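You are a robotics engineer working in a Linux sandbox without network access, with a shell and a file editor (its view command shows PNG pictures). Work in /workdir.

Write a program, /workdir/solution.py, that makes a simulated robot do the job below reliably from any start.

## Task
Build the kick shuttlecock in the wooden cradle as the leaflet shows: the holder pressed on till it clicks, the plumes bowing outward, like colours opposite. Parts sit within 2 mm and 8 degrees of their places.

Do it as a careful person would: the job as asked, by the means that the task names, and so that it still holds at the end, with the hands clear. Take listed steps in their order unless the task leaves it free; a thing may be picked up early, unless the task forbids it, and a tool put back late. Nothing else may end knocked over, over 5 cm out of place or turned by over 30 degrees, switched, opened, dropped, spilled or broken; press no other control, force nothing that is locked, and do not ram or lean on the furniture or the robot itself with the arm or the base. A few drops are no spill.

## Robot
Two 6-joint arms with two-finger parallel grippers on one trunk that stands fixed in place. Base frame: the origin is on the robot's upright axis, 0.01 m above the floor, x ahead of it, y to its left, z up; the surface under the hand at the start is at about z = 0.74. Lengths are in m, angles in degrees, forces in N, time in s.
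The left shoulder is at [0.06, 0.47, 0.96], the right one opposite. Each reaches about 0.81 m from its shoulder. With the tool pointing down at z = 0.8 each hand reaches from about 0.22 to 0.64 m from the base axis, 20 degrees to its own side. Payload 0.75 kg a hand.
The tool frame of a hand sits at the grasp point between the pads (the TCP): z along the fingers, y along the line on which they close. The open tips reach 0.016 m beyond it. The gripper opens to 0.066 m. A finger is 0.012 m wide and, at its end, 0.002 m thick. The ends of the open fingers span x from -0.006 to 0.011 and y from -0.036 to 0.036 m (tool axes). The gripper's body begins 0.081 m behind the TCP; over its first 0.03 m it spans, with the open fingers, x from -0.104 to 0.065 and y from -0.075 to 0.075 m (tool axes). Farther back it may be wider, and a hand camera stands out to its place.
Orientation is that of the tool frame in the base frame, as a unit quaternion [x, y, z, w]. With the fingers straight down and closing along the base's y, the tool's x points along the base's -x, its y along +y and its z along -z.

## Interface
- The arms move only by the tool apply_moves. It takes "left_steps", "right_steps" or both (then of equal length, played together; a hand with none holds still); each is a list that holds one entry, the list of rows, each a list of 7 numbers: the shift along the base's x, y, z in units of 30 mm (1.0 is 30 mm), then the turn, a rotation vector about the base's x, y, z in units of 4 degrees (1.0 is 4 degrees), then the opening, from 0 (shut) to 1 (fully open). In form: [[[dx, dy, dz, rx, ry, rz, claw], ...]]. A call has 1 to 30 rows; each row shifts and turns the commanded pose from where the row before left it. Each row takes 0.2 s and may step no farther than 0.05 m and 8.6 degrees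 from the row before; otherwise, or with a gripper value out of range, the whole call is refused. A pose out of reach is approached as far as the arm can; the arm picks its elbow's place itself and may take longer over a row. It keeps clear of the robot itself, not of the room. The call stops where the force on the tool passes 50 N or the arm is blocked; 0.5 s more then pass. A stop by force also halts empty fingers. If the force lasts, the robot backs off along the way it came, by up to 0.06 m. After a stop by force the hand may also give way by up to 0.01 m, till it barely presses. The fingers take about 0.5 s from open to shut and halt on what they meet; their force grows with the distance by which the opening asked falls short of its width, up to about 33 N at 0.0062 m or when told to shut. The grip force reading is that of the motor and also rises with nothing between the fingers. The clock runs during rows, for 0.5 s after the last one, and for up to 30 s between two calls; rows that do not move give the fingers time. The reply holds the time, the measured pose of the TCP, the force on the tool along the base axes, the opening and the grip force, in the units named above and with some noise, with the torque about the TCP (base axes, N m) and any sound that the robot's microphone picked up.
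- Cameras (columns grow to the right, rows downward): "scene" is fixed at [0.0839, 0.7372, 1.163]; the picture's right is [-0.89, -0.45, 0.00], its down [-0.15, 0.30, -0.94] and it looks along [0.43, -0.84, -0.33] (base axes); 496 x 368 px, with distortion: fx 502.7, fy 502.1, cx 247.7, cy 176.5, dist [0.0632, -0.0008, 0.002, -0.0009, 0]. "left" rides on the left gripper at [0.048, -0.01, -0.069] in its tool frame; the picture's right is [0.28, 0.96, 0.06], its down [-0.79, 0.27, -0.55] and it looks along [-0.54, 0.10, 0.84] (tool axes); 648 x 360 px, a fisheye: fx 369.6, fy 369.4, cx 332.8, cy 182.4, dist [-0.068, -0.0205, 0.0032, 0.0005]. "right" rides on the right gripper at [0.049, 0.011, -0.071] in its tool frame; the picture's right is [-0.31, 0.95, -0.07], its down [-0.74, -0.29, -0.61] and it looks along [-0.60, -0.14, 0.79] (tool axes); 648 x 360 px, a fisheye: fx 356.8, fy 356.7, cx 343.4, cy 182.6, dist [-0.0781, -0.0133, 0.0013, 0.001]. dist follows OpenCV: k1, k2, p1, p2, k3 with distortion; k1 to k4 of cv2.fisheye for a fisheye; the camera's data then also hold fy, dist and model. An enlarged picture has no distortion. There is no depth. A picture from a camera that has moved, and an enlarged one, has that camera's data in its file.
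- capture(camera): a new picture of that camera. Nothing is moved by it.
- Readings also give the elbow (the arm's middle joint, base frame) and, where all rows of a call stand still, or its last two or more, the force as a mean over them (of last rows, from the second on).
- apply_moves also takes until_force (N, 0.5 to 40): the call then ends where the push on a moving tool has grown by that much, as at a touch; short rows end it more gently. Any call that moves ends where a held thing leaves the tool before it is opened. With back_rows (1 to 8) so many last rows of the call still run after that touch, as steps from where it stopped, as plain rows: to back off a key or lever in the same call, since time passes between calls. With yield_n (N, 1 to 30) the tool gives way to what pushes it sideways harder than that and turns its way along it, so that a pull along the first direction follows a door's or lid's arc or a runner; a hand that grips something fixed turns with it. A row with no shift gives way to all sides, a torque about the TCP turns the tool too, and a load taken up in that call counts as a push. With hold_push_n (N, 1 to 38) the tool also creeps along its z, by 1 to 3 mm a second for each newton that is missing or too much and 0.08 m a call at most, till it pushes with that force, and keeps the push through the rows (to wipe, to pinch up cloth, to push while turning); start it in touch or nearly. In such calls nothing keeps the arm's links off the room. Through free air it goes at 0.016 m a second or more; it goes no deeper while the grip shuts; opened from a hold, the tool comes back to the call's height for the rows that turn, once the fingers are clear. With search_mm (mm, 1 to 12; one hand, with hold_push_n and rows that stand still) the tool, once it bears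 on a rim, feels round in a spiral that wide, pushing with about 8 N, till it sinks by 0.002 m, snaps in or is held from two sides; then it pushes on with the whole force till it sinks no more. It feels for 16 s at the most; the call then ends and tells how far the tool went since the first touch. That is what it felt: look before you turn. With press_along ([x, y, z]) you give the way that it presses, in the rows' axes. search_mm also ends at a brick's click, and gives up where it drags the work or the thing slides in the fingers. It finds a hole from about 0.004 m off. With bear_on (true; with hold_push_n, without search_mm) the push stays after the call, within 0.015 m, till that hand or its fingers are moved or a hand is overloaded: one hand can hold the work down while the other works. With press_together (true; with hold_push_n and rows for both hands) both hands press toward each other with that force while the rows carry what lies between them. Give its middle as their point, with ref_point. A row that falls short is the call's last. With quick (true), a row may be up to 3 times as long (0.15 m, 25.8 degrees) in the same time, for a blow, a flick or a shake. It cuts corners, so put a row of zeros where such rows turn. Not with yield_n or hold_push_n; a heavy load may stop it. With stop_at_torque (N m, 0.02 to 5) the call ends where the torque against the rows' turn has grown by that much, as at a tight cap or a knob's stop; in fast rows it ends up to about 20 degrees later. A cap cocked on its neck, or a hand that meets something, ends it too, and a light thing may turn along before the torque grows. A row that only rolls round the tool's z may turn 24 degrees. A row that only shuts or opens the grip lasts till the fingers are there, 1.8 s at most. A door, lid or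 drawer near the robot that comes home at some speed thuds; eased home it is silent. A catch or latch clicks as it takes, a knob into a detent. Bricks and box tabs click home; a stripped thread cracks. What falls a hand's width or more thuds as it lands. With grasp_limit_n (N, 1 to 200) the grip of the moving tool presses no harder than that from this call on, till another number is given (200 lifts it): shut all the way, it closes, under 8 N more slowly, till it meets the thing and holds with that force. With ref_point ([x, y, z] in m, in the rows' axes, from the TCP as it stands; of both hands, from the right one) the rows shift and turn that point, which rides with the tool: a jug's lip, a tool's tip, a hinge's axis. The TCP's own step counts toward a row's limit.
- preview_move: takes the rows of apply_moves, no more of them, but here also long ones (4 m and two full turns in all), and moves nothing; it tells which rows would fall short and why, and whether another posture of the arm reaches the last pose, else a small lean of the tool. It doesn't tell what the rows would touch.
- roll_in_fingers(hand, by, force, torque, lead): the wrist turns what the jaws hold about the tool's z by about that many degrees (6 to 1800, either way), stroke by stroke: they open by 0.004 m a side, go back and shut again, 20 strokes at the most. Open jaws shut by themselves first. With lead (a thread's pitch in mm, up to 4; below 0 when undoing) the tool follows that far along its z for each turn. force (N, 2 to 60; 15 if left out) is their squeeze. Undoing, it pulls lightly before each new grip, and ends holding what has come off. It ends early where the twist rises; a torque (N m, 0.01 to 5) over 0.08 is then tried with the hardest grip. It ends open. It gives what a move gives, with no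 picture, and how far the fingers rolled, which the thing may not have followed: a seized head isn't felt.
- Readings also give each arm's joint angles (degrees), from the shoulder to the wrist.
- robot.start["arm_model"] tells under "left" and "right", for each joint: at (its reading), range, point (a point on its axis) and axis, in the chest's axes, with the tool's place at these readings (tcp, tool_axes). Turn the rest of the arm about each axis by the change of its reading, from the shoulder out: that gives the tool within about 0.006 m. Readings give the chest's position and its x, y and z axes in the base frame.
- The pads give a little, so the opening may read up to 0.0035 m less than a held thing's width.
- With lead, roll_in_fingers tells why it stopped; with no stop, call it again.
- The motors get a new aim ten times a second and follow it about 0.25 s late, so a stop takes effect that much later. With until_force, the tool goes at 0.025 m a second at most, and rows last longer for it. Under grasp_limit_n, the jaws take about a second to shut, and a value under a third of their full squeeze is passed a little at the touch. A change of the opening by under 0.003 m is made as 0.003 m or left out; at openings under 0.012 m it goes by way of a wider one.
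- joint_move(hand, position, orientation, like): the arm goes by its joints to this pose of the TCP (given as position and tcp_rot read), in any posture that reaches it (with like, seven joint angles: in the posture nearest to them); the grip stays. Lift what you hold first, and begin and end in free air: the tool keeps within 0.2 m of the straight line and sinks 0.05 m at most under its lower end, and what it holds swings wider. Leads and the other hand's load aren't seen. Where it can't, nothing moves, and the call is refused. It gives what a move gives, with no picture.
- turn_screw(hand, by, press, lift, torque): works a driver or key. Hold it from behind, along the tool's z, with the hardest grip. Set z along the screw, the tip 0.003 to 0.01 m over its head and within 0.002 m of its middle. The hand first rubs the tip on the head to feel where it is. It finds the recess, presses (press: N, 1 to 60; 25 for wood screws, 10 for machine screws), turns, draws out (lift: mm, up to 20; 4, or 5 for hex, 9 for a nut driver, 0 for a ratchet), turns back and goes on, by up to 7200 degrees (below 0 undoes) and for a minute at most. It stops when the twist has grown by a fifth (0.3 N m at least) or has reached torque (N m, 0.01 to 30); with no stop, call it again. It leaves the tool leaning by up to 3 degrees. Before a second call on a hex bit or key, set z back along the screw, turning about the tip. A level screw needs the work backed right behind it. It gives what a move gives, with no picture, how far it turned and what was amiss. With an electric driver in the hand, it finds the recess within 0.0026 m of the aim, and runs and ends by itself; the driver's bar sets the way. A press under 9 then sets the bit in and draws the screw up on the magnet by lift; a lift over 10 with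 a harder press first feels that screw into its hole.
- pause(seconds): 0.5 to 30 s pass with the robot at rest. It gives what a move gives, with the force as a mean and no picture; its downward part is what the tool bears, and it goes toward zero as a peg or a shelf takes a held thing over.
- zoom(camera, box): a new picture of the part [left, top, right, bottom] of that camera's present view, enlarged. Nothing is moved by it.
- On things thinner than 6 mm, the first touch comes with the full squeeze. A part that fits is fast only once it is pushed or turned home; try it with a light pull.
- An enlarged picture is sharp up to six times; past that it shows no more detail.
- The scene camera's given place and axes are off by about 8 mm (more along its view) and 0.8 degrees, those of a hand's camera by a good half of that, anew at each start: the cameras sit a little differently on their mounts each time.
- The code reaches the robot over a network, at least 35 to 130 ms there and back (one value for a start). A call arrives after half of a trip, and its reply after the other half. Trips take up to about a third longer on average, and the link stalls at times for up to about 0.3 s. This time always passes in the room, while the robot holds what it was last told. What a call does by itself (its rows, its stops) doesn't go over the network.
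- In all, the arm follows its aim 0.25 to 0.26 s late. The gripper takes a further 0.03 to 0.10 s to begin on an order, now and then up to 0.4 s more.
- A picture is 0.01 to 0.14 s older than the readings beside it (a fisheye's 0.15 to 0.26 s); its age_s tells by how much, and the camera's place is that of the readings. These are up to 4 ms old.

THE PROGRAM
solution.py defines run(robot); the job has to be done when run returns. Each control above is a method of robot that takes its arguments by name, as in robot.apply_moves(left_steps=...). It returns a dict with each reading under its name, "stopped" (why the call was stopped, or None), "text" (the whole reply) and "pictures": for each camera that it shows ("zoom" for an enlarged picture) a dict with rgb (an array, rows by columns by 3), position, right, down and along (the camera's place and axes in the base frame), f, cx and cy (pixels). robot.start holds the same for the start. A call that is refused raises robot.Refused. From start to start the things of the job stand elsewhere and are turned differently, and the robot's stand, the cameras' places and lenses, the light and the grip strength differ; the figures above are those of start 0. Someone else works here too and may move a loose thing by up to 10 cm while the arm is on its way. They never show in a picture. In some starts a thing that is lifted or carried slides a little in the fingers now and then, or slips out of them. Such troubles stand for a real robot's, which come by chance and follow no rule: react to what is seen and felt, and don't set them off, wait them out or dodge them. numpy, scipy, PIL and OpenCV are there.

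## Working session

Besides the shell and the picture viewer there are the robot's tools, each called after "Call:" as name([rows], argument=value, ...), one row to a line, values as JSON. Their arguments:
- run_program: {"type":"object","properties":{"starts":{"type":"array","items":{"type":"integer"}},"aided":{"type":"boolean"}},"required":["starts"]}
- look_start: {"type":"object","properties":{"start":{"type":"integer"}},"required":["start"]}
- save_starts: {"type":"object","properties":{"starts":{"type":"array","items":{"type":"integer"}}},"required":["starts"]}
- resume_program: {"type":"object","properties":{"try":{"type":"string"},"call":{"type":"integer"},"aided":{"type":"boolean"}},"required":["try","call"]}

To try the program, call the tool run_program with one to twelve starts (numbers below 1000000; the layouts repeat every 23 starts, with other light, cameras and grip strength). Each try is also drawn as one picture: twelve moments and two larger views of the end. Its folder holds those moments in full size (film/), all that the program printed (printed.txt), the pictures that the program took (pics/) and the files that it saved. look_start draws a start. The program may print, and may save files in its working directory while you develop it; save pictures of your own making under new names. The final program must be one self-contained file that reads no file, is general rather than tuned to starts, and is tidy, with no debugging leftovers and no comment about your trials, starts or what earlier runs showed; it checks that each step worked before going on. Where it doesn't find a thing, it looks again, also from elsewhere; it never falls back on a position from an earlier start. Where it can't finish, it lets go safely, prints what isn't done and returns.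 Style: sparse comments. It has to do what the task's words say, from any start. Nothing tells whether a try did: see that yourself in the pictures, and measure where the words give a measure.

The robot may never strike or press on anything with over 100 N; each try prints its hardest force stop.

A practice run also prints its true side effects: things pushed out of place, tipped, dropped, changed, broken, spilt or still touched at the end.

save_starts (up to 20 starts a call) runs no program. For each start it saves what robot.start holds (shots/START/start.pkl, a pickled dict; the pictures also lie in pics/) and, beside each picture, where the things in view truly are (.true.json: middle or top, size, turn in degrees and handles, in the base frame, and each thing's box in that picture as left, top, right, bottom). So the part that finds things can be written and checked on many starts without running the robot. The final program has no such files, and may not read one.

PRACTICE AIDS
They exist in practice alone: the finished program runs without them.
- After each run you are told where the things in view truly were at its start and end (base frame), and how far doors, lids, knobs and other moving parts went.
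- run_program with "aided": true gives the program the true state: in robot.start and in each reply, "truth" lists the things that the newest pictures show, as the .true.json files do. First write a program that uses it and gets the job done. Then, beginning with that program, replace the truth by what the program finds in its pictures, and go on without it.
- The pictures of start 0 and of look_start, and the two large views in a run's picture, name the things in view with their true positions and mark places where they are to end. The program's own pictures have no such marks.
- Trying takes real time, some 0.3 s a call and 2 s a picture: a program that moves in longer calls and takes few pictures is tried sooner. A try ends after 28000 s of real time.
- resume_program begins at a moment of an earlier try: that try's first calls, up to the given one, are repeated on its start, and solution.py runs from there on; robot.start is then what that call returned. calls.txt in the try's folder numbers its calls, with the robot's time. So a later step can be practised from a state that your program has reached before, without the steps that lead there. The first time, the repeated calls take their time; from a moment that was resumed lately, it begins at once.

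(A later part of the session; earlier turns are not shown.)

```bash
cd /workdir; cat src/a_geom.py src/b_arm.py
```

```text
from functools import cached_property, lru_cache

import cv2
import numpy as np
from scipy import ndimage, sparse
from scipy.sparse.linalg import spsolve
from scipy.spatial import ConvexHull, cKDTree
from scipy.spatial.distance import cdist
from scipy.spatial.transform import Rotation

SIDES = ('left', 'right')
UP = np.array([0.0, 0.0, 1.0])
DEG = np.pi / 180
MM = 0.001


class Trouble(Exception):
    """A step that did not work."""


# ---------------------------------------------------------------- geometry

def norm(v):
    return np.linalg.norm(v, axis=-1)


def unit(v):
    v = np.asarray(v, float)
    return v / np.maximum(norm(v), 1e-12)[..., None]


def dot(a, b):
    return np.sum(a * b, axis=-1)


def rot(v):
    v = np.array(v, float)
    return Rotation.from_rotvec(v.reshape(-1, 3)).as_matrix().reshape(v.shape + (3,))


def rotvec(R):
    return Rotation.from_matrix(np.array(R).reshape(-1, 3, 3)).as_rotvec().reshape(R.shape[:-1])


def pose(R=np.eye(3), p=(0, 0, 0)):
    R, p = np.asarray(R, float), np.asarray(p, float)
    T = np.zeros(np.broadcast_shapes(R.shape[:-2], p.shape[:-1]) + (4, 4))
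    T[..., :3, :3], T[..., :3, 3], T[..., 3, 3] = R, p, 1
    return T


def turn(axis, angle):
    return pose(rot(np.multiply.outer(angle, np.eye(3)['xyz'.index(axis)])))


def inv(T):
    return np.linalg.inv(T)


def apply(T, points):
    points = np.asarray(points, float)
    moved = points @ np.swapaxes(T[..., :3, :3], -1, -2)
    return moved + (T[..., :3, 3] if points.ndim == 1 else T[..., None, :3, 3])


def shifted(T, by):
    return pose(T[..., :3, :3], T[..., :3, 3] + by)


def nudged(T, step):
    """T shifted by step[:3] and turned about its own origin by step[3:]."""
    return pose(rot(step[..., 3:]) @ T[..., :3, :3], T[..., :3, 3] + step[..., :3])


def between(A, B):
    """The step for which nudged(A, step) is B."""
    R = B[..., :3, :3] @ np.swapaxes(A[..., :3, :3], -1, -2)
    return np.concatenate([B[..., :3, 3] - A[..., :3, 3], rotvec(R)], axis=-1)


def grid(*axes):
    return [a.ravel() for a in np.meshgrid(*axes, indexing='ij')]


def thinned(points, cell):
    """The highest of the points in each cell."""
    points = points[np.argsort(-points[:, 2])]
    return points[np.unique(np.floor(points / cell) @ [1e8, 1e4, 1], return_index=True)[1]]


def angle_about(axis, a, b):
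    return np.arctan2(dot(np.cross(a, b), axis), dot(a, b) - dot(a, axis) * dot(b, axis))


def wrap(angle, period=2 * np.pi):
    return (angle + period / 2) % period - period / 2


class Chain:
    """Kinematics of one arm: a waist, two pitch joints and a spherical wrist."""
    USED = [0, 1, 3, 4, 5, 6]

    def __init__(self, start, side, zero_error=np.zeros(6), base_error=np.zeros(6)):
        model = start['arm_model'][side]
        chest = pose(np.transpose(start['chest axes']), start['chest position'])
        base = pose(p=model['point'][0])
        chest = chest @ nudged(base, base_error) @ inv(base)
        self.q0 = np.radians(model['at'])[self.USED] - zero_error
        self.range = np.radians(model['range'])[self.USED]
        self.points = apply(chest, np.array(model['point'])[self.USED])
        self.axes = unit(np.array(model['axis'])[self.USED] @ chest[:3, :3].T)
        tool = chest @ pose(np.transpose(model['tool_axes']), model['tcp'])
        self.tool = pose(rot(rotvec(tool[:3, :3])), tool[:3, 3])
        self.shoulder = self.points[1]

    def frames(self, q):
        R = rot((q - self.q0)[..., None] * self.axes)
        steps = pose(R, self.points - (R @ self.points[:, :, None])[..., 0])
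        out = [steps[..., 0, :, :]]
        for i in range(1, 6):
            out.append(out[-1] @ steps[..., i, :, :])
        return out

    def fk(self, q):
        return self.frames(q)[-1] @ self.tool

    def links(self, q):
        """Shoulder, elbow and wrist."""
        frames = self.frames(q)
        return np.stack([apply(frames[i], self.points[i]) for i in (1, 2, 4)], axis=-2)

    def jacobian(self, q):
        frames = self.frames(q)
        tcp = apply(frames[-1], self.tool[:3, 3])
        axes = np.array([F[:3, :3] @ a for F, a in zip(frames, self.axes)])
        points = np.array([apply(F, p) for F, p in zip(frames, self.points)])
        return np.vstack([np.cross(axes, tcp - points).T, axes.T])

    def ik(self, T, flip=1):
        """Closed form, elbow up; flip is the sign of the wrist's bend. NaN when out of reach."""
        a, P = self.axes, self.points
        move = T @ inv(self.tool)
        reach = apply(move, P[4]) - P[1]
        upper, fore, span = norm(P[2] - P[1]), norm(P[4] - P[2]), norm(reach)
        d = np.zeros(reach.shape[:-1] + (6,))
        bend = (span ** 2 - upper ** 2 - fore ** 2) / (2 * upper * fore)
        d[..., 0] = angle_about(a[0], P[4] - P[1], reach)
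        d[..., 2] = np.arccos(np.clip(bend, -1, 1)) - angle_about(a[2], P[2] - P[1], P[4] - P[2])

        def joint(i):
            return rot(d[..., i, None] * a[i])

        def back(R, v):
            return np.einsum('...ji,...j->...i', R, v)

        d[..., 1] = angle_about(a[1], P[2] - P[1] + joint(2) @ (P[4] - P[2]), back(joint(0), reach))
        rest = np.swapaxes(joint(0) @ joint(1) @ joint(2), -1, -2) @ move[..., :3, :3]
        forward = a[3] * np.sign(a[3] @ (P[4] - P[2]))
        along = rest @ self.tool[:3, 2]
        d[..., 4] = flip * np.arccos(np.clip(along @ forward, -1, 1)) - angle_about(a[4], forward, self.tool[:3, 2])
        d[..., 3] = angle_about(a[3], joint(4) @ self.tool[:3, 2], along)
        d[..., 5] = angle_about(a[5], self.tool[:3, 0], back(joint(3) @ joint(4), rest @ self.tool[:3, 0]))
        return np.where((np.abs(bend) < 1)[..., None], wrap(self.q0 + d), np.nan)

    def refine(self, T, q):
        for _ in range(4):
            J = self.jacobian(q)
            q = q + np.linalg.solve(J.T @ J + 1e-5 * np.eye(6), J.T @ between(self.fk(q), T))
        return q


# ---------------------------------------------------------------- arms and their cameras

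OPEN = 0.066
MOVE_NOISE = np.repeat([0.33 * MM, 0.15 * DEG], 3)
STIFFNESS = np.array([200, 235, 290, 43, 56, 10])
# Bend of each joint for each metre that the upper arm and forearm reach out, and for a level hand.
SAG = np.array([(0, 0, 0), (2.5, 2.1, 0.31), (0, 1.45, 0.1), (0, 0, 0.55), (0, 0, 0.42), (0, 0, 0)]) * DEG


class View:
    """An undistorted picture; T is the camera's pose (x right, y down, z along the view)."""

    def __init__(self, picture, arm, q):
        self.rgb, self.f = picture['rgb'], picture['f']
        self.centre = np.array([picture['cx'], picture['cy']])
        self.size = np.array(self.rgb.shape[1::-1])
        self.shift = np.zeros(3)
        self.side = arm.side
        self.joints = {arm.side: q, arm.other.side: arm.other.q}
        self.gaps = {a.side: a.gap for a in (arm, arm.other)}
        self.locate(arm)

    def locate(self, arm):
        self.tools = {a.side: a.chain.fk(self.joints[a.side]) for a in (arm, arm.other)}
        self.T, self.white = self.tools[arm.side] @ arm.mount, arm.white

    @cached_property
    def image(self):
        return cv2.GaussianBlur(np.float32(self.rgb / self.white), (0, 0), 0.6)

    @cached_property
    def clear(self):
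        """1 where the picture shows the room, 0 where a hand is in the way."""
        uv = np.transpose(grid(*(np.arange(3.5, n, 8) for n in self.size)))
        hidden = self.behind_hands(self.T[:3, 3] + self.ray(uv)).reshape(len(np.arange(3.5, self.size[0], 8)), -1).T
        return cv2.resize(cv2.erode(np.float32(~hidden), None), tuple(self.size))

    def project(self, points):
        local = (np.asarray(points) - self.T[:3, 3] - self.shift) @ self.T[:3, :3]
        return self.f * local[..., :2] / np.maximum(local[..., 2:], 1e-4) + self.centre

    def ray(self, uv):
        xy = (np.asarray(uv) - self.centre) / self.f
        return unit(np.concatenate([xy, np.ones_like(xy[..., :1])], axis=-1)) @ self.T[:3, :3].T

    def behind_hands(self, points):
        hidden = np.zeros(len(points), bool)
        for side, T in self.tools.items():
            crossed = hand_shape(self.gaps[side]).crossed(apply(inv(T), points), apply(inv(T), self.T[:3, 3]), 0.6 * MM)
            hidden |= crossed[:, :FINGER_PIECES if side == self.side else None].any(1)
        return hidden


class Arm:
    """One arm: its calibration, its last readings and the pose it was last told."""

    def __init__(self, robot, side):
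        self.robot, self.side, self.other = robot, side, None
        self.nominal = Chain(robot.start, side)
        self.lens = robot.start['pictures'][side]
        self.given_mount = inv(self.nominal.tool) @ self.picture_pose(self.lens)
        self.correct(np.zeros(18))
        self.white = np.full(3, 210.0)
        self.opening = OPEN
        self.read(robot.start)
        self.command = self.nominal.fk(self.q - self.sag(self.q))
        self.forget_bands()
        self.trace = []  # dev

    def correct(self, error):
        """Sets the errors of the joints' zeros, of the arm's base and of the camera's mount."""
        self.error = error
        self.chain = Chain(self.robot.start, self.side, error[:6], error[6:12])
        self.mount = nudged(self.given_mount, error[12:])

    @staticmethod
    def picture_pose(picture):
        axes = np.transpose([picture['right'], picture['down'], picture['along']])
        return pose(rot(rotvec(axes)), picture['position'])

    def read(self, reply):
        T = pose(Rotation.from_quat(reply[self.side + '_tcp_rot']).as_matrix(), reply[self.side + '_position'])
        q = np.radians(reply[self.side + '_joint angles'])[Chain.USED]
        weight = np.repeat([20.0, 1.0], 3)
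        J = self.nominal.jacobian(q) * weight[:, None]
        self.q = q + np.linalg.solve(J.T @ J + np.eye(6), J.T @ (weight * between(self.nominal.fk(q), T)))
        self.gap = reply[self.side + '_finger_gap']
        self.force = np.array(reply[self.side + '_contact_force'])

    @property
    def T(self):
        return self.chain.fk(self.q)

    def sag(self, q):
        """How far the arm's own weight bends each joint."""
        shoulder, elbow, wrist = self.nominal.links(q)
        levers = SAG @ [elbow - shoulder, wrist - elbow, self.nominal.fk(q)[:3, 2]]
        return dot(np.cross(UP, levers), self.nominal.jacobian(q)[3:].T)

    def slack(self, q):
        """Half of each joint's dead band, which grows with its load."""
        out = norm((self.nominal.links(q)[2] - self.nominal.shoulder)[:2])
        return np.array([0.28, 0.25 + 1.7 * out ** 2, 0.42, 0.12, 0.09, 0.26]) * DEG

    @property
    def aim(self):
        return self.nominal.refine(self.command, self.q)

    @property
    def lead(self):
        """How far each joint's aim is ahead of it."""
        return self.aim + self.sag(self.q) - self.q

    def forget_bands(self):
        slack = self.slack(self.q)
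        self.band = np.outer([-1, 1], slack)
        self.doubt = np.kron(np.ones((2, 2)), np.eye(6) * (0.1 * DEG) ** 2) + np.kron(2 * np.eye(2) - 1, np.diag(slack / 5) ** 2)

    def play(self, poses, **options):
        """Sends the commanded pose through these poses, one row each."""
        before, aim, command = self.q, self.aim, self.command
        for first in range(0, len(poses), 30):
            rows = []
            for T in poses[first:first + 30]:
                step = between(self.command, T)
                step = np.r_[step[:3].round(4), (step[3:] / DEG).round(1) * DEG]
                self.command = nudged(self.command, step)
                rows.append(np.r_[step[:3] / 0.03, step[3:] / (4 * DEG), self.opening / OPEN].tolist())
            reply = self.robot.apply_moves(**{self.side + '_steps': [rows]}, **options)
            self.read(reply)
            note(reply)  # dev
            if reply['stopped']:
                raise Trouble(f'the {self.side} arm was stopped: {reply["stopped"]}')
        self.learn_bands(self.q - before, self.aim - aim, norm(between(command, self.command)[3:]) > 0.05 * DEG)
        return reply

    def learn_bands(self, moved, told, turned):
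        """Kalman step: a joint that has just moved rests at the edge of its dead band."""
        if np.abs(moved).max() > 25 * DEG:
            self.forget_bands()
        noise = inv(self.nominal.jacobian(self.q)) * MOVE_NOISE
        drift = turned * 2 * noise[:, 3:] @ noise[:, 3:].T + np.eye(6) * (0.01 * DEG + 0.005 * norm(moved)) ** 2
        self.doubt = self.doubt + np.kron(np.ones((2, 2)), drift)
        lead, way = self.lead, np.sign(moved) * (np.abs(moved) > 0.09 * DEG) * (moved * told > 0)
        side, joint = np.nonzero([(way < 0) | (way == 0) & (lead < self.band[0]), (way > 0) | (way == 0) & (lead > self.band[1])])
        k = 6 * side + joint
        spread = self.doubt[np.ix_(k, k)] + noise[joint, :3] @ noise[joint, :3].T + np.eye(len(k)) * (0.04 * DEG) ** 2
        gain = self.doubt[:, k] @ inv(spread)
        self.band = self.band + (gain @ (lead[joint] - self.band[side, joint])).reshape(2, 6)
        self.doubt = self.doubt - gain @ self.doubt[k]

    def follow(self, path, pace=1.0):
        """Goes through these joint positions; pace is the share of the longest row."""
        aims = [self.aim]
        for last, q in zip([self.q, *path], path):
            aims.append(q - self.sag(q) + np.clip((q - last) / DEG, -1, 1) * self.slack(q))
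        fine = self.nominal.fk(np.concatenate([np.linspace(a, b, 200) for a, b in zip(aims, aims[1:])]))
        steps = between(fine[:-1], fine[1:])
        length = np.r_[0, np.cumsum(np.maximum(norm(steps[:, :3]) / 0.04, norm(steps[:, 3:]) / (6.5 * DEG)))]
        marks = np.linspace(0, length[-1], int(length[-1] / pace) + 2)[1:-1]
        self.play(list(fine[np.searchsorted(length, marks)]) + [fine[-1]] * 3)

    def glide(self, goal, row=4 * MM, **options):
        """A straight move in which each joint is told to lead by its dead band."""
        step = between(self.T, goal)
        count = int(max(norm(step[:3]) / row, norm(step[3:]) / (2 * DEG))) + 1
        path = [self.chain.refine(nudged(self.T, step * min(k / count, 1)), self.q) for k in range(count + 2)]
        need = path[-1] - self.q
        lead = np.select([need < -0.1 * DEG, need > 0.1 * DEG], self.band, self.lead)
        return self.play([self.nominal.fk(q - self.sag(q) + lead) for q in path], **options)

    def creep(self, point, miss, within):
        """A small move of a point of the tool: the pure shift with the least expected error."""
        rng = np.random.default_rng(0)
        J = self.chain.jacobian(self.q)
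        effect = J[:3] - skew(self.T[:3, :3] @ point) @ J[3:]
        told = inv(self.nominal.jacobian(self.aim))[:, :3]
        luck = rng.multivariate_normal(np.zeros(12), self.doubt, 16, check_valid='ignore').reshape(-1, 2, 6)
        luck += rng.normal(0, MOVE_NOISE[:3], (16, 1, 3)) @ told.T
        room = self.band - self.lead + np.r_[luck, -luck]
        best = np.zeros((1, 3))
        for spread in np.geomspace(norm(miss) + 4 * MM, 0.15 * MM, 5):
            shifts = np.r_[best, np.resize(best, (600, 3)) + rng.normal(0, spread, (600, 3))].round(4)
            shifts = shifts[norm(shifts) > 0.6 * MM]
            change = (shifts @ told.T)[:, None]
            cost = np.mean(norm(((change - np.clip(change, room[:, 0], room[:, 1])) @ effect.T - miss) / within) ** 2, axis=1)
            best = shifts[np.argsort(cost)[:20]]
        self.play([shifted(self.command, best[0])] * 2)

    def settle(self, goal, point, within, tries=8):
        """Brings a point of the tool to where the goal pose has it; within is the tolerance on each axis."""
        for _ in range(tries):
            miss = apply(goal, point) - apply(self.T, point)
            if norm(miss) > 6 * MM or norm(between(self.T, goal)[3:]) > 2.5 * DEG:
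                self.glide(goal)
            elif norm(miss / within) > 1:
                self.creep(point, miss, within)
            else:
                break
            self.trace.append((apply(goal, point) - apply(self.T, point)) / MM)  # dev
        return apply(goal, point) - apply(self.T, point)

    def grip(self, opening, force=200):
        if abs(opening - self.opening) > MM or not opening:
            self.opening = opening
            self.play([self.command] * 3, grasp_limit_n=force)

    def press(self, point, force):
        """Pushes down at a point of the tool by winding up the soft joints; gives the sounds heard."""
        J = self.chain.jacobian(self.q)
        bend = (J[:3] - skew(self.T[:3, :3] @ point) @ J[3:]).T @ (-force * UP) / STIFFNESS
        poses = list(self.nominal.fk(np.linspace(self.aim, self.aim + bend, int(force / 2) + 2)))
        bands = self.band, self.doubt
        try:
            return self.play(poses + poses[-1:] * 2)
        finally:
            log('  pressed', force, self.force, self.T[:3, 3] / MM)  # dev
            self.play(poses[:0:-2] + poses[:1] * 2)
            self.band, self.doubt = bands

    def zoom(self, direction, half_angle):
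        """Enlarged picture round a direction given in the camera's axes."""
        lens = self.lens
        theta = np.arccos(unit(direction)[2])
        radius = theta * (1 + np.polyval(np.r_[lens['dist'][::-1], 0], theta ** 2))
        middle = unit(direction[:2]) * radius * lens['f'] + [lens['cx'], lens['cy']]
        size = lens['rgb'].shape[1::-1]
        half = max(half_angle * lens['f'], 30)
        middle = np.clip(middle, 0, size)
        box = np.r_[np.clip(middle - half, 0, size), np.clip(middle + half, 0, size)]
        picture = self.robot.zoom(camera=self.side, box=[int(round(x)) for x in box])['pictures']['zoom']
        return View(picture, self, self.nominal.refine(self.picture_pose(picture) @ inv(self.given_mount), self.q))

    def look(self, point, radius):
        local = apply(inv(self.T @ self.mount), point)
        return self.zoom(local, np.arctan(radius / norm(local)))


# ---------------------------------------------------------------- self-calibration

def skew(v):
    return np.cross(np.eye(3), v[..., None, :])


def nearest_point(origins, rays):
    across = np.eye(3) - rays[:, :, None] * rays[:, None, :]
    return np.linalg.solve(across.sum(0) + 1e-9 * np.eye(3), np.einsum('nij,nj->i', across, origins))


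def feature_tracks(views):
    """Lists of (view number, pixel) that show one and the same point of the room."""
    sift, matcher = cv2.SIFT_create(1500, contrastThreshold=0.02), cv2.BFMatcher()
    greys = [cv2.cvtColor(v.rgb, cv2.COLOR_RGB2GRAY) for v in views]
    features = []
    for view, grey in zip(views, greys):
        brightest = np.percentile([g for v, g in zip(views, greys) if v.side == view.side], 80, axis=0)
        room = cv2.erode(np.uint8(brightest > 0.55 * np.median(brightest)), np.ones((15, 15)))
        keys, codes = sift.detectAndCompute(grey, room)
        keep = [i for i, k in enumerate(keys) if k.size < 12]
        codes = codes[keep]
        features.append((np.array([keys[i].pt for i in keep]) - 0.25, np.sqrt(codes / codes.sum(1, keepdims=True))))
    parent = {}

    def root(node):
        while parent.setdefault(node, node) != node:
            node = parent[node]
        return node

    for i, (uv_i, codes_i) in enumerate(features):
        for j, (uv_j, codes_j) in enumerate(features[:i]):
            pairs = np.array([(a.queryIdx, a.trainIdx) for a, b in matcher.knnMatch(codes_i, codes_j, k=2)
                              if a.distance < 0.75 * b.distance])
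            if len(pairs) < 16:
                continue
            a = (uv_i[pairs[:, 0]] - views[i].centre) / views[i].f
            b = (uv_j[pairs[:, 1]] - views[j].centre) / views[j].f
            _, good = cv2.findEssentialMat(a, b, np.eye(3), cv2.RANSAC, 0.999, 1 / views[i].f)
            if good is not None and good.sum() >= 14:
                for m, n in pairs[good.ravel() > 0]:
                    parent[root((i, m))] = root((j, n))
    tracks = {}
    for node in list(parent):
        tracks.setdefault(root(node), []).append((node[0], features[node[0]][0][node[1]]))
    return [t for t in tracks.values() if len({i for i, _ in t}) == len(t) >= 3]


def camera_poses(arms, views):
    """Where the arms' models put the views, and how that changes with the arms' errors."""
    model, slope = np.zeros((len(views), 4, 4)), np.zeros((len(views), 6, 2, 18))
    for k, arm in enumerate(arms):
        own = [i for i, v in enumerate(views) if v.side == arm.side]
        q, error = np.array([views[i].joints[arm.side] for i in own]), arm.error
        model[own] = arm.chain.fk(q) @ arm.mount
        for j, step in enumerate(1e-6 * np.eye(18)):
            arm.correct(error + step)
            slope[own, :, k, j] = between(model[own], arm.chain.fk(q) @ arm.mount) / 1e-6
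        arm.correct(error)
    return model, slope.reshape(-1, 36)


def calibrate(arms, views):
    """Bundle adjustment for the arms' errors; gives the points of the room that it used."""
    points, seen = [], []
    for track in feature_tracks(views):
        origins = np.array([views[i].T[:3, 3] for i, _ in track])
        rays = np.array([views[i].ray(uv) for i, uv in track])
        point = nearest_point(origins, rays)
        if dot(unit(point - origins), rays).min() > np.cos(0.12) and 0.1 < norm(point - origins).min() < 1.2:
            seen += [(i, len(points), *((uv - views[i].centre) / views[i].f)) for i, uv in track]
            points.append(point)
    if len(points) < 60:
        raise Trouble('too few features in the pictures to calibrate the arms')
    points, seen = np.array(points), np.array(seen)
    cam, pt, xy = seen[:, 0].astype(int), seen[:, 1].astype(int), seen[:, 2:]
    gain = np.array([v.f for v in views])[cam] / 0.3
    poses, n = np.array([v.T for v in views]), len(views)
    tie = np.tile(np.repeat([1 / (0.35 * MM), 1 / (0.045 * DEG)], 3), n)
    prior = np.tile(1 / np.repeat([0.8 * DEG, 2.5 * DEG, 3 * MM, 0.25 * DEG, 4 * MM, 0.4 * DEG], 3), 2)
    for step in range(30):
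        R, offset = poses[cam, :3, :3], points[pt] - poses[cam, :3, 3]
        local = np.einsum('nji,nj->ni', R, offset)
        miss = (local[:, :2] / local[:, 2:] - xy) * gain[:, None]
        weight = 1 / np.hypot(1, norm(miss) / max(1.5, 60 * 0.75 ** step))
        P = np.concatenate([np.tile(np.eye(2), (len(cam), 1, 1)), -(local[:, :2] / local[:, 2:])[..., None]], axis=2)
        P = P @ np.swapaxes(R, 1, 2) * (gain * weight / local[:, 2])[:, None, None]
        columns = np.c_[36 + 6 * cam[:, None] + np.arange(6), 36 + 6 * n + 3 * pt[:, None] + np.arange(3)]
        J = sparse.csr_matrix((np.concatenate([-P, P @ skew(offset), P], axis=2).ravel(),
                               (np.repeat(np.arange(2 * len(cam)), 9), np.repeat(columns, 2, axis=0).ravel())))
        model, slope = camera_poses(arms, views)
        K = np.diag(np.r_[prior, tie])
        K[36:, :36] = -tie[:, None] * slope
        off = np.r_[prior * np.ravel([arm.error for arm in arms]), tie * between(model, poses).ravel()]
        H = J.T @ J + sparse.block_diag([K.T @ K, sparse.identity(points.size) * 10])
        change = -spsolve(H.tocsc(), J.T @ (miss * weight[:, None]).ravel() + np.r_[K.T @ off, np.zeros(points.size)])
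        for arm, part in zip(arms, change[:36].reshape(2, 18)):
            arm.correct(arm.error + part)
        poses = nudged(poses, change[36:36 + 6 * n].reshape(n, 6))
        points = points + change[36 + 6 * n:].reshape(-1, 3)
    for arm in arms:
        own = [v for v in views if v.side == arm.side]
        pixels = np.concatenate([cv2.blur(v.rgb, (4, 4))[::4, ::4].reshape(-1, 3) for v in own]).astype(float)
        paleness = pixels[:, :2].mean(1) + pixels.min(1)
        arm.white = np.median(pixels[paleness >= np.percentile(paleness, 96)], axis=0)
        for view in own:
            view.locate(arm)
        log(arm.side, arm.error / np.repeat([DEG, DEG, MM, DEG, MM, DEG], 3), arm.white)  # dev
    log('calib', len(points), np.median(norm(miss)), off[36:].reshape(-1, 6).std(0))  # dev
    for view, T in zip(views, poses):
        view.T = T
    if np.median(norm(miss)) > 2:
        raise Trouble('the calibration of the arms does not fit the pictures')
    return points[np.bincount(pt, norm(miss) < 2) >= 3]
```

```bash
cd /workdir; cat src/c_shape.py src/d_fit.py
```

```text
# ---------------------------------------------------------------- shapes (sizes in mm)

class Shape:
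    """Convex pieces, each (colour, corners), and the rims of holes, each (colour, corners, face's z)."""

    def __init__(self, pieces, holes=(), spacing=1.0, round=False):
        edges, planes, self.round = [], [], round
        for number, (colour, corners) in enumerate(pieces):
            hull = ConvexHull(corners)
            planes.append(hull.equations[np.unique(hull.equations.round(4), axis=0, return_index=True)[1]])
            for face, k in zip(*np.nonzero(hull.neighbors > np.arange(hull.nsimplex)[:, None])):
                n, m = hull.equations[[face, hull.neighbors[face, k]], :3]
                if n @ m < 0.9999:
                    edges.append((*hull.points[np.delete(hull.simplices[face], k)], n, m, n + m, colour, number))
        for colour, rim, z in holes:
            for a, b in zip(rim, np.roll(rim, 1, axis=0)):
                edges.append((a, b, z * UP, z * UP, rim.mean(0) - (a + b) / 2, colour, -1))
        a, b, n, m, out, colour, owner = map(np.array, zip(*edges))
        count = np.ceil(norm(b - a) / spacing).astype(int)
        i = np.repeat(np.arange(len(a)), count)
        share = np.concatenate([(np.arange(c) + 0.5) / c for c in count])
        self.points = (a[i] + share[:, None] * (b - a)[i]) * MM
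        self.steps = ((b - a) / count[:, None])[i] * MM
        self.normals, self.out, self.colour, self.owner = np.array([n[i], m[i]]), unit(out[i]), colour[i], owner[i]
        self.planes = np.concatenate(planes) * [1, 1, 1, MM]
        self.paint = np.array([colour for colour, _ in pieces])
        self.first = np.cumsum([0] + [len(p) for p in planes[:-1]])
        self.middle = (self.points.min(0) + self.points.max(0)) / 2
        self.radius = norm(self.points - self.middle).max()
        self.pieces, self.spacing = [corners * MM for _, corners in pieces], spacing * MM

    @cached_property
    def skin(self):
        """Points all over the surface."""
        cell = self.spacing + MM
        inner = np.transpose(grid(*map(np.arange, self.points.max(0), self.points.min(0), [-cell] * 3)))
        inner = inner[np.abs(self.gaps(inner).min(1) + cell / 2) < 0.51 * cell]
        return np.r_[thinned(self.points, cell), inner]

    def heights(self, points):
        return points @ self.planes[:, :3].T + self.planes[:, 3]

    def gaps(self, points):
        """For each point and piece, about how far outside it lies."""
        return np.maximum.reduceat(self.heights(points), self.first, axis=-1)

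    def crossed(self, points, eye, grow):
        """For each point and piece, whether the line to the eye runs through the piece."""
        start = self.heights(points) - grow
        rise = self.heights(eye) - grow - start
        at = -start / np.where(np.abs(rise) < 1e-12, 1e-12, rise)
        enter = np.maximum.reduceat(np.where(rise <= -1e-12, at, 0), self.first, axis=-1)
        leave = np.minimum.reduceat(np.where(rise <= -1e-12, 1, at), self.first, axis=-1)
        return np.maximum(enter, 0) < np.minimum(leave, 1)


def circle(r, z, x=0, y=0, sides=40):
    angle = (np.arange(sides) + 0.5) * 2 * np.pi / sides
    return np.c_[x + r * np.cos(angle), y + r * np.sin(angle), np.full(sides, z)]


def square(width, z, x=0, y=0):
    return circle(width / np.sqrt(2), z, x, y, 4)


def lathe(*profile):
    return np.concatenate([circle(r, z) for r, z in profile])


def box(xs, ys, zs):
    return np.transpose(grid(xs, ys, zs)).astype(float)


def spine(z):
    """How far the plume bows out along its x at this height."""
    return np.interp(z, [20, 30, 40, 50, 58, 70, 85, 100, 114.6, 126.2], [0, 0.25, 1.2, 2.7, 4.4, 8.5, 14.6, 22.4, 31.8, 43])


def plume_shape(colour):
    shaft = [circle(1.78 - 0.0135 * z, z, spine(z), 0, 12) for z in (20, 30, 40, 50, 58, 70, 85)]
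    vane = [[(spine(z) + x, y, z) for x, y in ((-0.3, 0), (0.3, 0), (0, -half), (0, half))]
            for z, half in ((57.5, 1.8), (70, 7.6), (85, 13), (100, 13), (114.6, 12.5), (126.2, 6.8))]
    return Shape([('white', np.r_[square(2.4, 0), square(4.2, 2), square(4.2, 20)])]
                 + [('white', np.r_[a, b]) for a, b in zip(shaft, shaft[1:])]
                 + [(colour, np.r_[a, b]) for a, b in zip(vane, vane[1:])])


def disc_shape(colour, radius, height):
    return Shape([(colour, lathe((radius, 0), (radius, height)))],
                 [(colour, circle(4, height), 1), (colour, circle(4, 0), -1)], round=True)


def finger_corners(gap):
    levels = [(15.2, (-1.5, 8.6), (-0.15, 1.35)), (-27.5, (-17.6, 17), (4.35, 21.5)),
              (-42, (-24, 29), (5.8, 25)), (-52, (-27, 27), (6.8, 26)), (-79, (-19, 19), (7, 26))]
    return [box(xs, np.add(ys, gap / 2), [z]) for z, xs, ys in levels]


@lru_cache(64)
def hand_shape(gap):
    levels = finger_corners(gap / MM)
    fingers = [np.r_[a, b] * [1, side, 1] for side in (1, -1) for a, b in zip(levels, levels[1:])]
    body = [box((-25, 25), (-76, 76), (-101, -77)), box((-42, 32), (-32, 32), (-200, -101)),
            box((20, 65), (-26, 26), (-93, -74)),
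            np.r_[box([-42], (-22, 22), (-134, -86)), box([-104], (-22, 22), (-136, -96)), box([-118], (-22, 22), [-123])]]
    return Shape([('black', corners) for corners in fingers + body], spacing=6)


FINGER_PIECES = 8
SOCKETS = turn('z', np.arange(4) * np.pi / 2) @ pose(p=(5.85, 0, 25.9))
FOOT = Shape([('black', lathe((19, 0), (19, 8), (18, 9))), ('black', lathe((3.5, 9), (3.5, 24.5), (2.5, 25.5)))], round=True)
HOLDER = Shape([('blue', lathe((11.94, 0), (11.94, 25.9)))],
               [('blue', apply(T, square(4.9, 0)), 1) for T in SOCKETS] + [('blue', circle(3.8, 0), -1)])
CRADLE = Shape([('wood', np.r_[square(89.3, 0), square(89.3, 11), square(87.3, 12)]), ('steel', lathe((25.8, 12), (25.8, 15)))]
               + [('steel', np.r_[circle(6, 12, x, y, 16), circle(4.5, 15.4, x, y, 16)]) for x, y, _ in square(71.4, 0)],
               [('steel', circle(19.55, 15), 1)])


# ---------------------------------------------------------------- fitting shapes to pictures

# Ranges of hue, saturation and value, with the leaflet's paper as white.
COLOURS = {
    'pink': ((320, 352), (0.38, 2), (0.3, 9)),
    'green': ((92, 146), (0.3, 2), (0.2, 9)),
    'red': ((351, 369), (0.55, 2), (0.3, 9)),
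    'yellow': ((44, 58), (0.57, 2), (0.45, 9)),
    'blue': ((214, 246), (0.42, 2), (0.12, 9)),
    'black': (None, (-1, 0.3), (-1, 0.36)),
    'white': (None, (-1, 0.17), (0.5, 9)),
    'steel': (None, (-1, 0.19), (0.45, 9)),
    'wood': ((28, 46), (0.28, 0.7), (0.2, 9)),
}


def likeness(colour, rgb):
    h, s, v = np.moveaxis(cv2.cvtColor(np.float32(rgb), cv2.COLOR_RGB2HSV), -1, 0)
    hue, saturation, value = COLOURS[colour]

    def within(x, limits, soft):
        return np.clip(1 + np.minimum(x - limits[0], limits[1] - x) / soft, 0, 1)

    like = within(s, saturation, 0.13) * within(v, value, 0.1)
    if hue:
        middle = (hue[0] + hue[1]) / 2
        like *= within(middle + wrap(h - middle, 360), hue, 4 + (hue[1] - hue[0]) / 5)
    return like


class Body:
    """A shape at a pose T, given in the base frame or, while it is held, in that hand's tool frame."""
    squash = 0

    def __init__(self, shape, T=None, scale=1.0, hand=None):
        self.shape, self.T, self.scale, self.hand, self.match = shape, T, scale, hand, 0.0

    def pose_in(self, view):
        return view.tools[self.hand] @ self.T if self.hand else self.T

    def local(self, view, points):
        return apply(inv(self.pose_in(view)), points) / self.scale

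    def shows(self, colour, point):
        gaps = self.shape.gaps(apply(inv(self.T), point) / self.scale)
        return np.any((gaps < 4 * MM) & (self.shape.paint == colour))


class Outline:
    """The edges of a body that one view shows, with the picture's likeliest edges near each."""

    def __init__(self, body, view, others, reach):
        self.body, self.view, self.squash = body, view, body.squash if body.hand else 0
        shape, T, eye = body.shape, body.pose_in(view), view.T[:3, 3]
        own_eye = body.local(view, eye)
        facing = dot(shape.normals, unit(own_eye - shape.points))
        rim = (facing[0] * facing[1] < 0) | ((shape.owner < 0) & (facing[0] > 0.15))
        crease = (facing.min(0) > 0.1) & (dot(*shape.normals) < 0.5)
        i = np.flatnonzero(rim | crease)
        world = apply(T, body.scale * shape.points[i])
        uv = view.project(world)
        seen = np.all((uv > 4) & (uv < view.size - 5), axis=1)
        i, world = i[seen], world[seen]
        lifted = shape.points[i] + (shape.owner[i] < 0)[:, None] * shape.normals[0, i] * 0.1 * MM
        hidden = shape.crossed(lifted, own_eye, 0.03 * MM) & (shape.owner[i, None] != np.arange(len(shape.first)))
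        hidden = hidden.any(1) | view.behind_hands(world)
        for other in others:
            if other is not body:
                hidden |= other.shape.crossed(other.local(view, world), other.local(view, eye), -0.1 * MM).any(1)
        self.i, world = i[~hidden], world[~hidden]
        self.rim = rim[self.i]
        if not len(world):
            return
        self.uv = view.project(world)
        along = view.project(world + shape.steps[self.i] @ T[:3, :3].T) - self.uv
        outward = view.project(world + MM * shape.out[self.i] @ T[:3, :3].T) - self.uv
        self.normal = unit(along[:, ::-1] * [1, -1])
        self.normal *= np.where(dot(self.normal, outward) < 0, -1, 1)[:, None]
        breadth = np.clip(3 * facing[:, self.i].max(0) + 5 * (1 + dot(*shape.normals[:, self.i])), 0, 1)
        self.weight = np.minimum(norm(along) / 4, 1) * np.where(self.rim, 1, 0.5) * breadth ** 2
        self.distance = norm(world - eye).mean()
        self.zoom = view.f / self.distance
        self.find_edges(max((reach + self.squash) * self.zoom, 3))

    def find_edges(self, span):
        step = max(span / 20, 1)
        n = int(span / step) + 4
        line = np.float32(self.uv[:, None] + (step * np.arange(-n, n + 1))[:, None] * self.normal[:, None])
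        rgb = cv2.remap(self.view.image, line, None, cv2.INTER_LINEAR, borderMode=cv2.BORDER_REPLICATE)
        colours, like = self.body.shape.colour[self.i], np.zeros(rgb.shape[:2])
        for colour in set(colours):
            like[colours == colour] = likeness(colour, rgb[colours == colour])

        def at(array, shift):
            return array[:, 3 + shift:2 * n - 2 + shift]

        before, here, after = (norm(at(rgb, k + 1) - at(rgb, k - 1)) for k in (-1, 0, 1))
        contrast = norm(at(rgb, 2) - at(rgb, -2)) / (0.1 + norm(at(rgb, 0)))
        inside, outside = np.maximum(at(like, -1), at(like, -2)), np.minimum(at(like, 2), at(like, 3))
        score = inside * (1 - 0.6 * outside) * np.clip((contrast - 0.03) / 0.2, 0, 1)
        score *= (here >= before) & (here > after)
        place = step * (np.arange(3 - n, n - 2) + (after - before) / np.maximum(2 * (2 * here - before - after), 1e-6))
        best = np.argsort(-score, axis=1)[:, :4]
        self.score = np.take_along_axis(score, best, 1)
        self.place = np.take_along_axis(place, best, 1) * (self.score > 0)

    def variance(self, width):
        return ((width + self.squash) * self.zoom) ** 2 + 0.8 ** 2

    def pull(self, width):
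        """Per edge point: where it is, how far off the picture's edge lies in pixels, and the trust in that."""
        world = apply(self.body.pose_in(self.view), self.body.scale * self.body.shape.points[self.i])
        miss = self.place - dot(self.view.project(world) - self.uv, self.normal)[:, None]
        trust = self.score * np.exp(-0.5 * miss ** 2 / self.variance(width))
        total = trust.sum(1)
        return world, dot(trust, miss) / (total + 1e-9), total / (total + 0.1) * self.weight


def fit(doubts, views, reach, others=(), wobble=0.4 * MM):
    """Moves bodies onto their edges in the views and notes for each the share of its outline that matches.

    doubts gives for each body the spread of its shift, turn and scale; each view may be off by wobble.
    """
    bodies = list(doubts)
    first = [(b.T, b.scale) for b in bodies]
    for view in views:
        view.shift = np.zeros(3)
    n, spread = 7 * len(bodies), np.r_[np.ravel([doubts[b] for b in bodies]), np.full(3 * len(views), wobble)]
    while True:
        outlines = [Outline(b, v, {*bodies, *others}, reach) for b in bodies for v in views]
        outlines = [o for o in outlines if len(o.i) > 3]
        for width in reach * np.geomspace(0.6, 0.15, 7):
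            off = [np.r_[between(T, b.T), b.scale - scale] for b, (T, scale) in zip(bodies, first)]
            H, g = np.diag(spread ** -2), -np.concatenate(off + [v.shift for v in views]) / spread ** 2
            for o in outlines:
                world, miss, trust = o.pull(width)
                T, camera = o.body.pose_in(o.view), o.view.T
                local = apply(inv(camera), world)
                slope = np.c_[o.normal, -dot(o.normal, local[:, :2]) / local[:, 2]] * o.view.f / local[:, 2:]
                carrier = T[:3, :3] @ o.body.T[:3, :3].T
                slope, lever = slope @ camera[:3, :3].T @ carrier, (world - T[:3, 3]) @ carrier
                J = np.c_[slope, np.cross(lever, slope), dot(slope, lever) / o.body.scale, -slope @ carrier.T]
                k = np.r_[7 * bodies.index(o.body) + np.arange(7), n + 3 * views.index(o.view) + np.arange(3)]
                trust = trust / o.variance(width)
                H[np.ix_(k, k)] += J.T @ (J * trust[:, None])
                g[k] += J.T @ (trust * miss)
            change = np.linalg.solve(H, g)
            for body, step in zip(bodies, change[:n].reshape(-1, 7)):
                body.T, body.scale = nudged(body.T, step[:6]), body.scale + step[6]
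            for view, step in zip(views, change[n:].reshape(-1, 3)):
                view.shift = view.shift + step
        if reach < 0.9 * MM:
            break
        reach = max(reach / 2, 0.8 * MM)
    fit.outlines, fit.cov = outlines, inv(H)  # dev
    for body, (T, _) in zip(bodies, first):
        if body.shape.round:
            body.T = body.T @ turn('z', between(inv(T) @ body.T, pose())[5])
        body.match = match([o for o in outlines if o.body is body])


def match(outlines):
    """The matching share of some outlines, as a geometric mean over their colours."""
    if not outlines:
        return 0.0
    colour = np.concatenate([o.body.shape.colour[o.i] for o in outlines])
    trust = np.concatenate([o.pull(0.2 * MM)[2] * o.rim for o in outlines])
    weight = np.concatenate([o.weight * o.rim for o in outlines])
    good, length = np.transpose([(trust[colour == c].sum(), weight[colour == c].sum()) for c in set(colour)])
    return float(np.exp(np.average(np.log((good + 0.1) / (length + 5)), weights=np.clip(length, 1, 60))))
```

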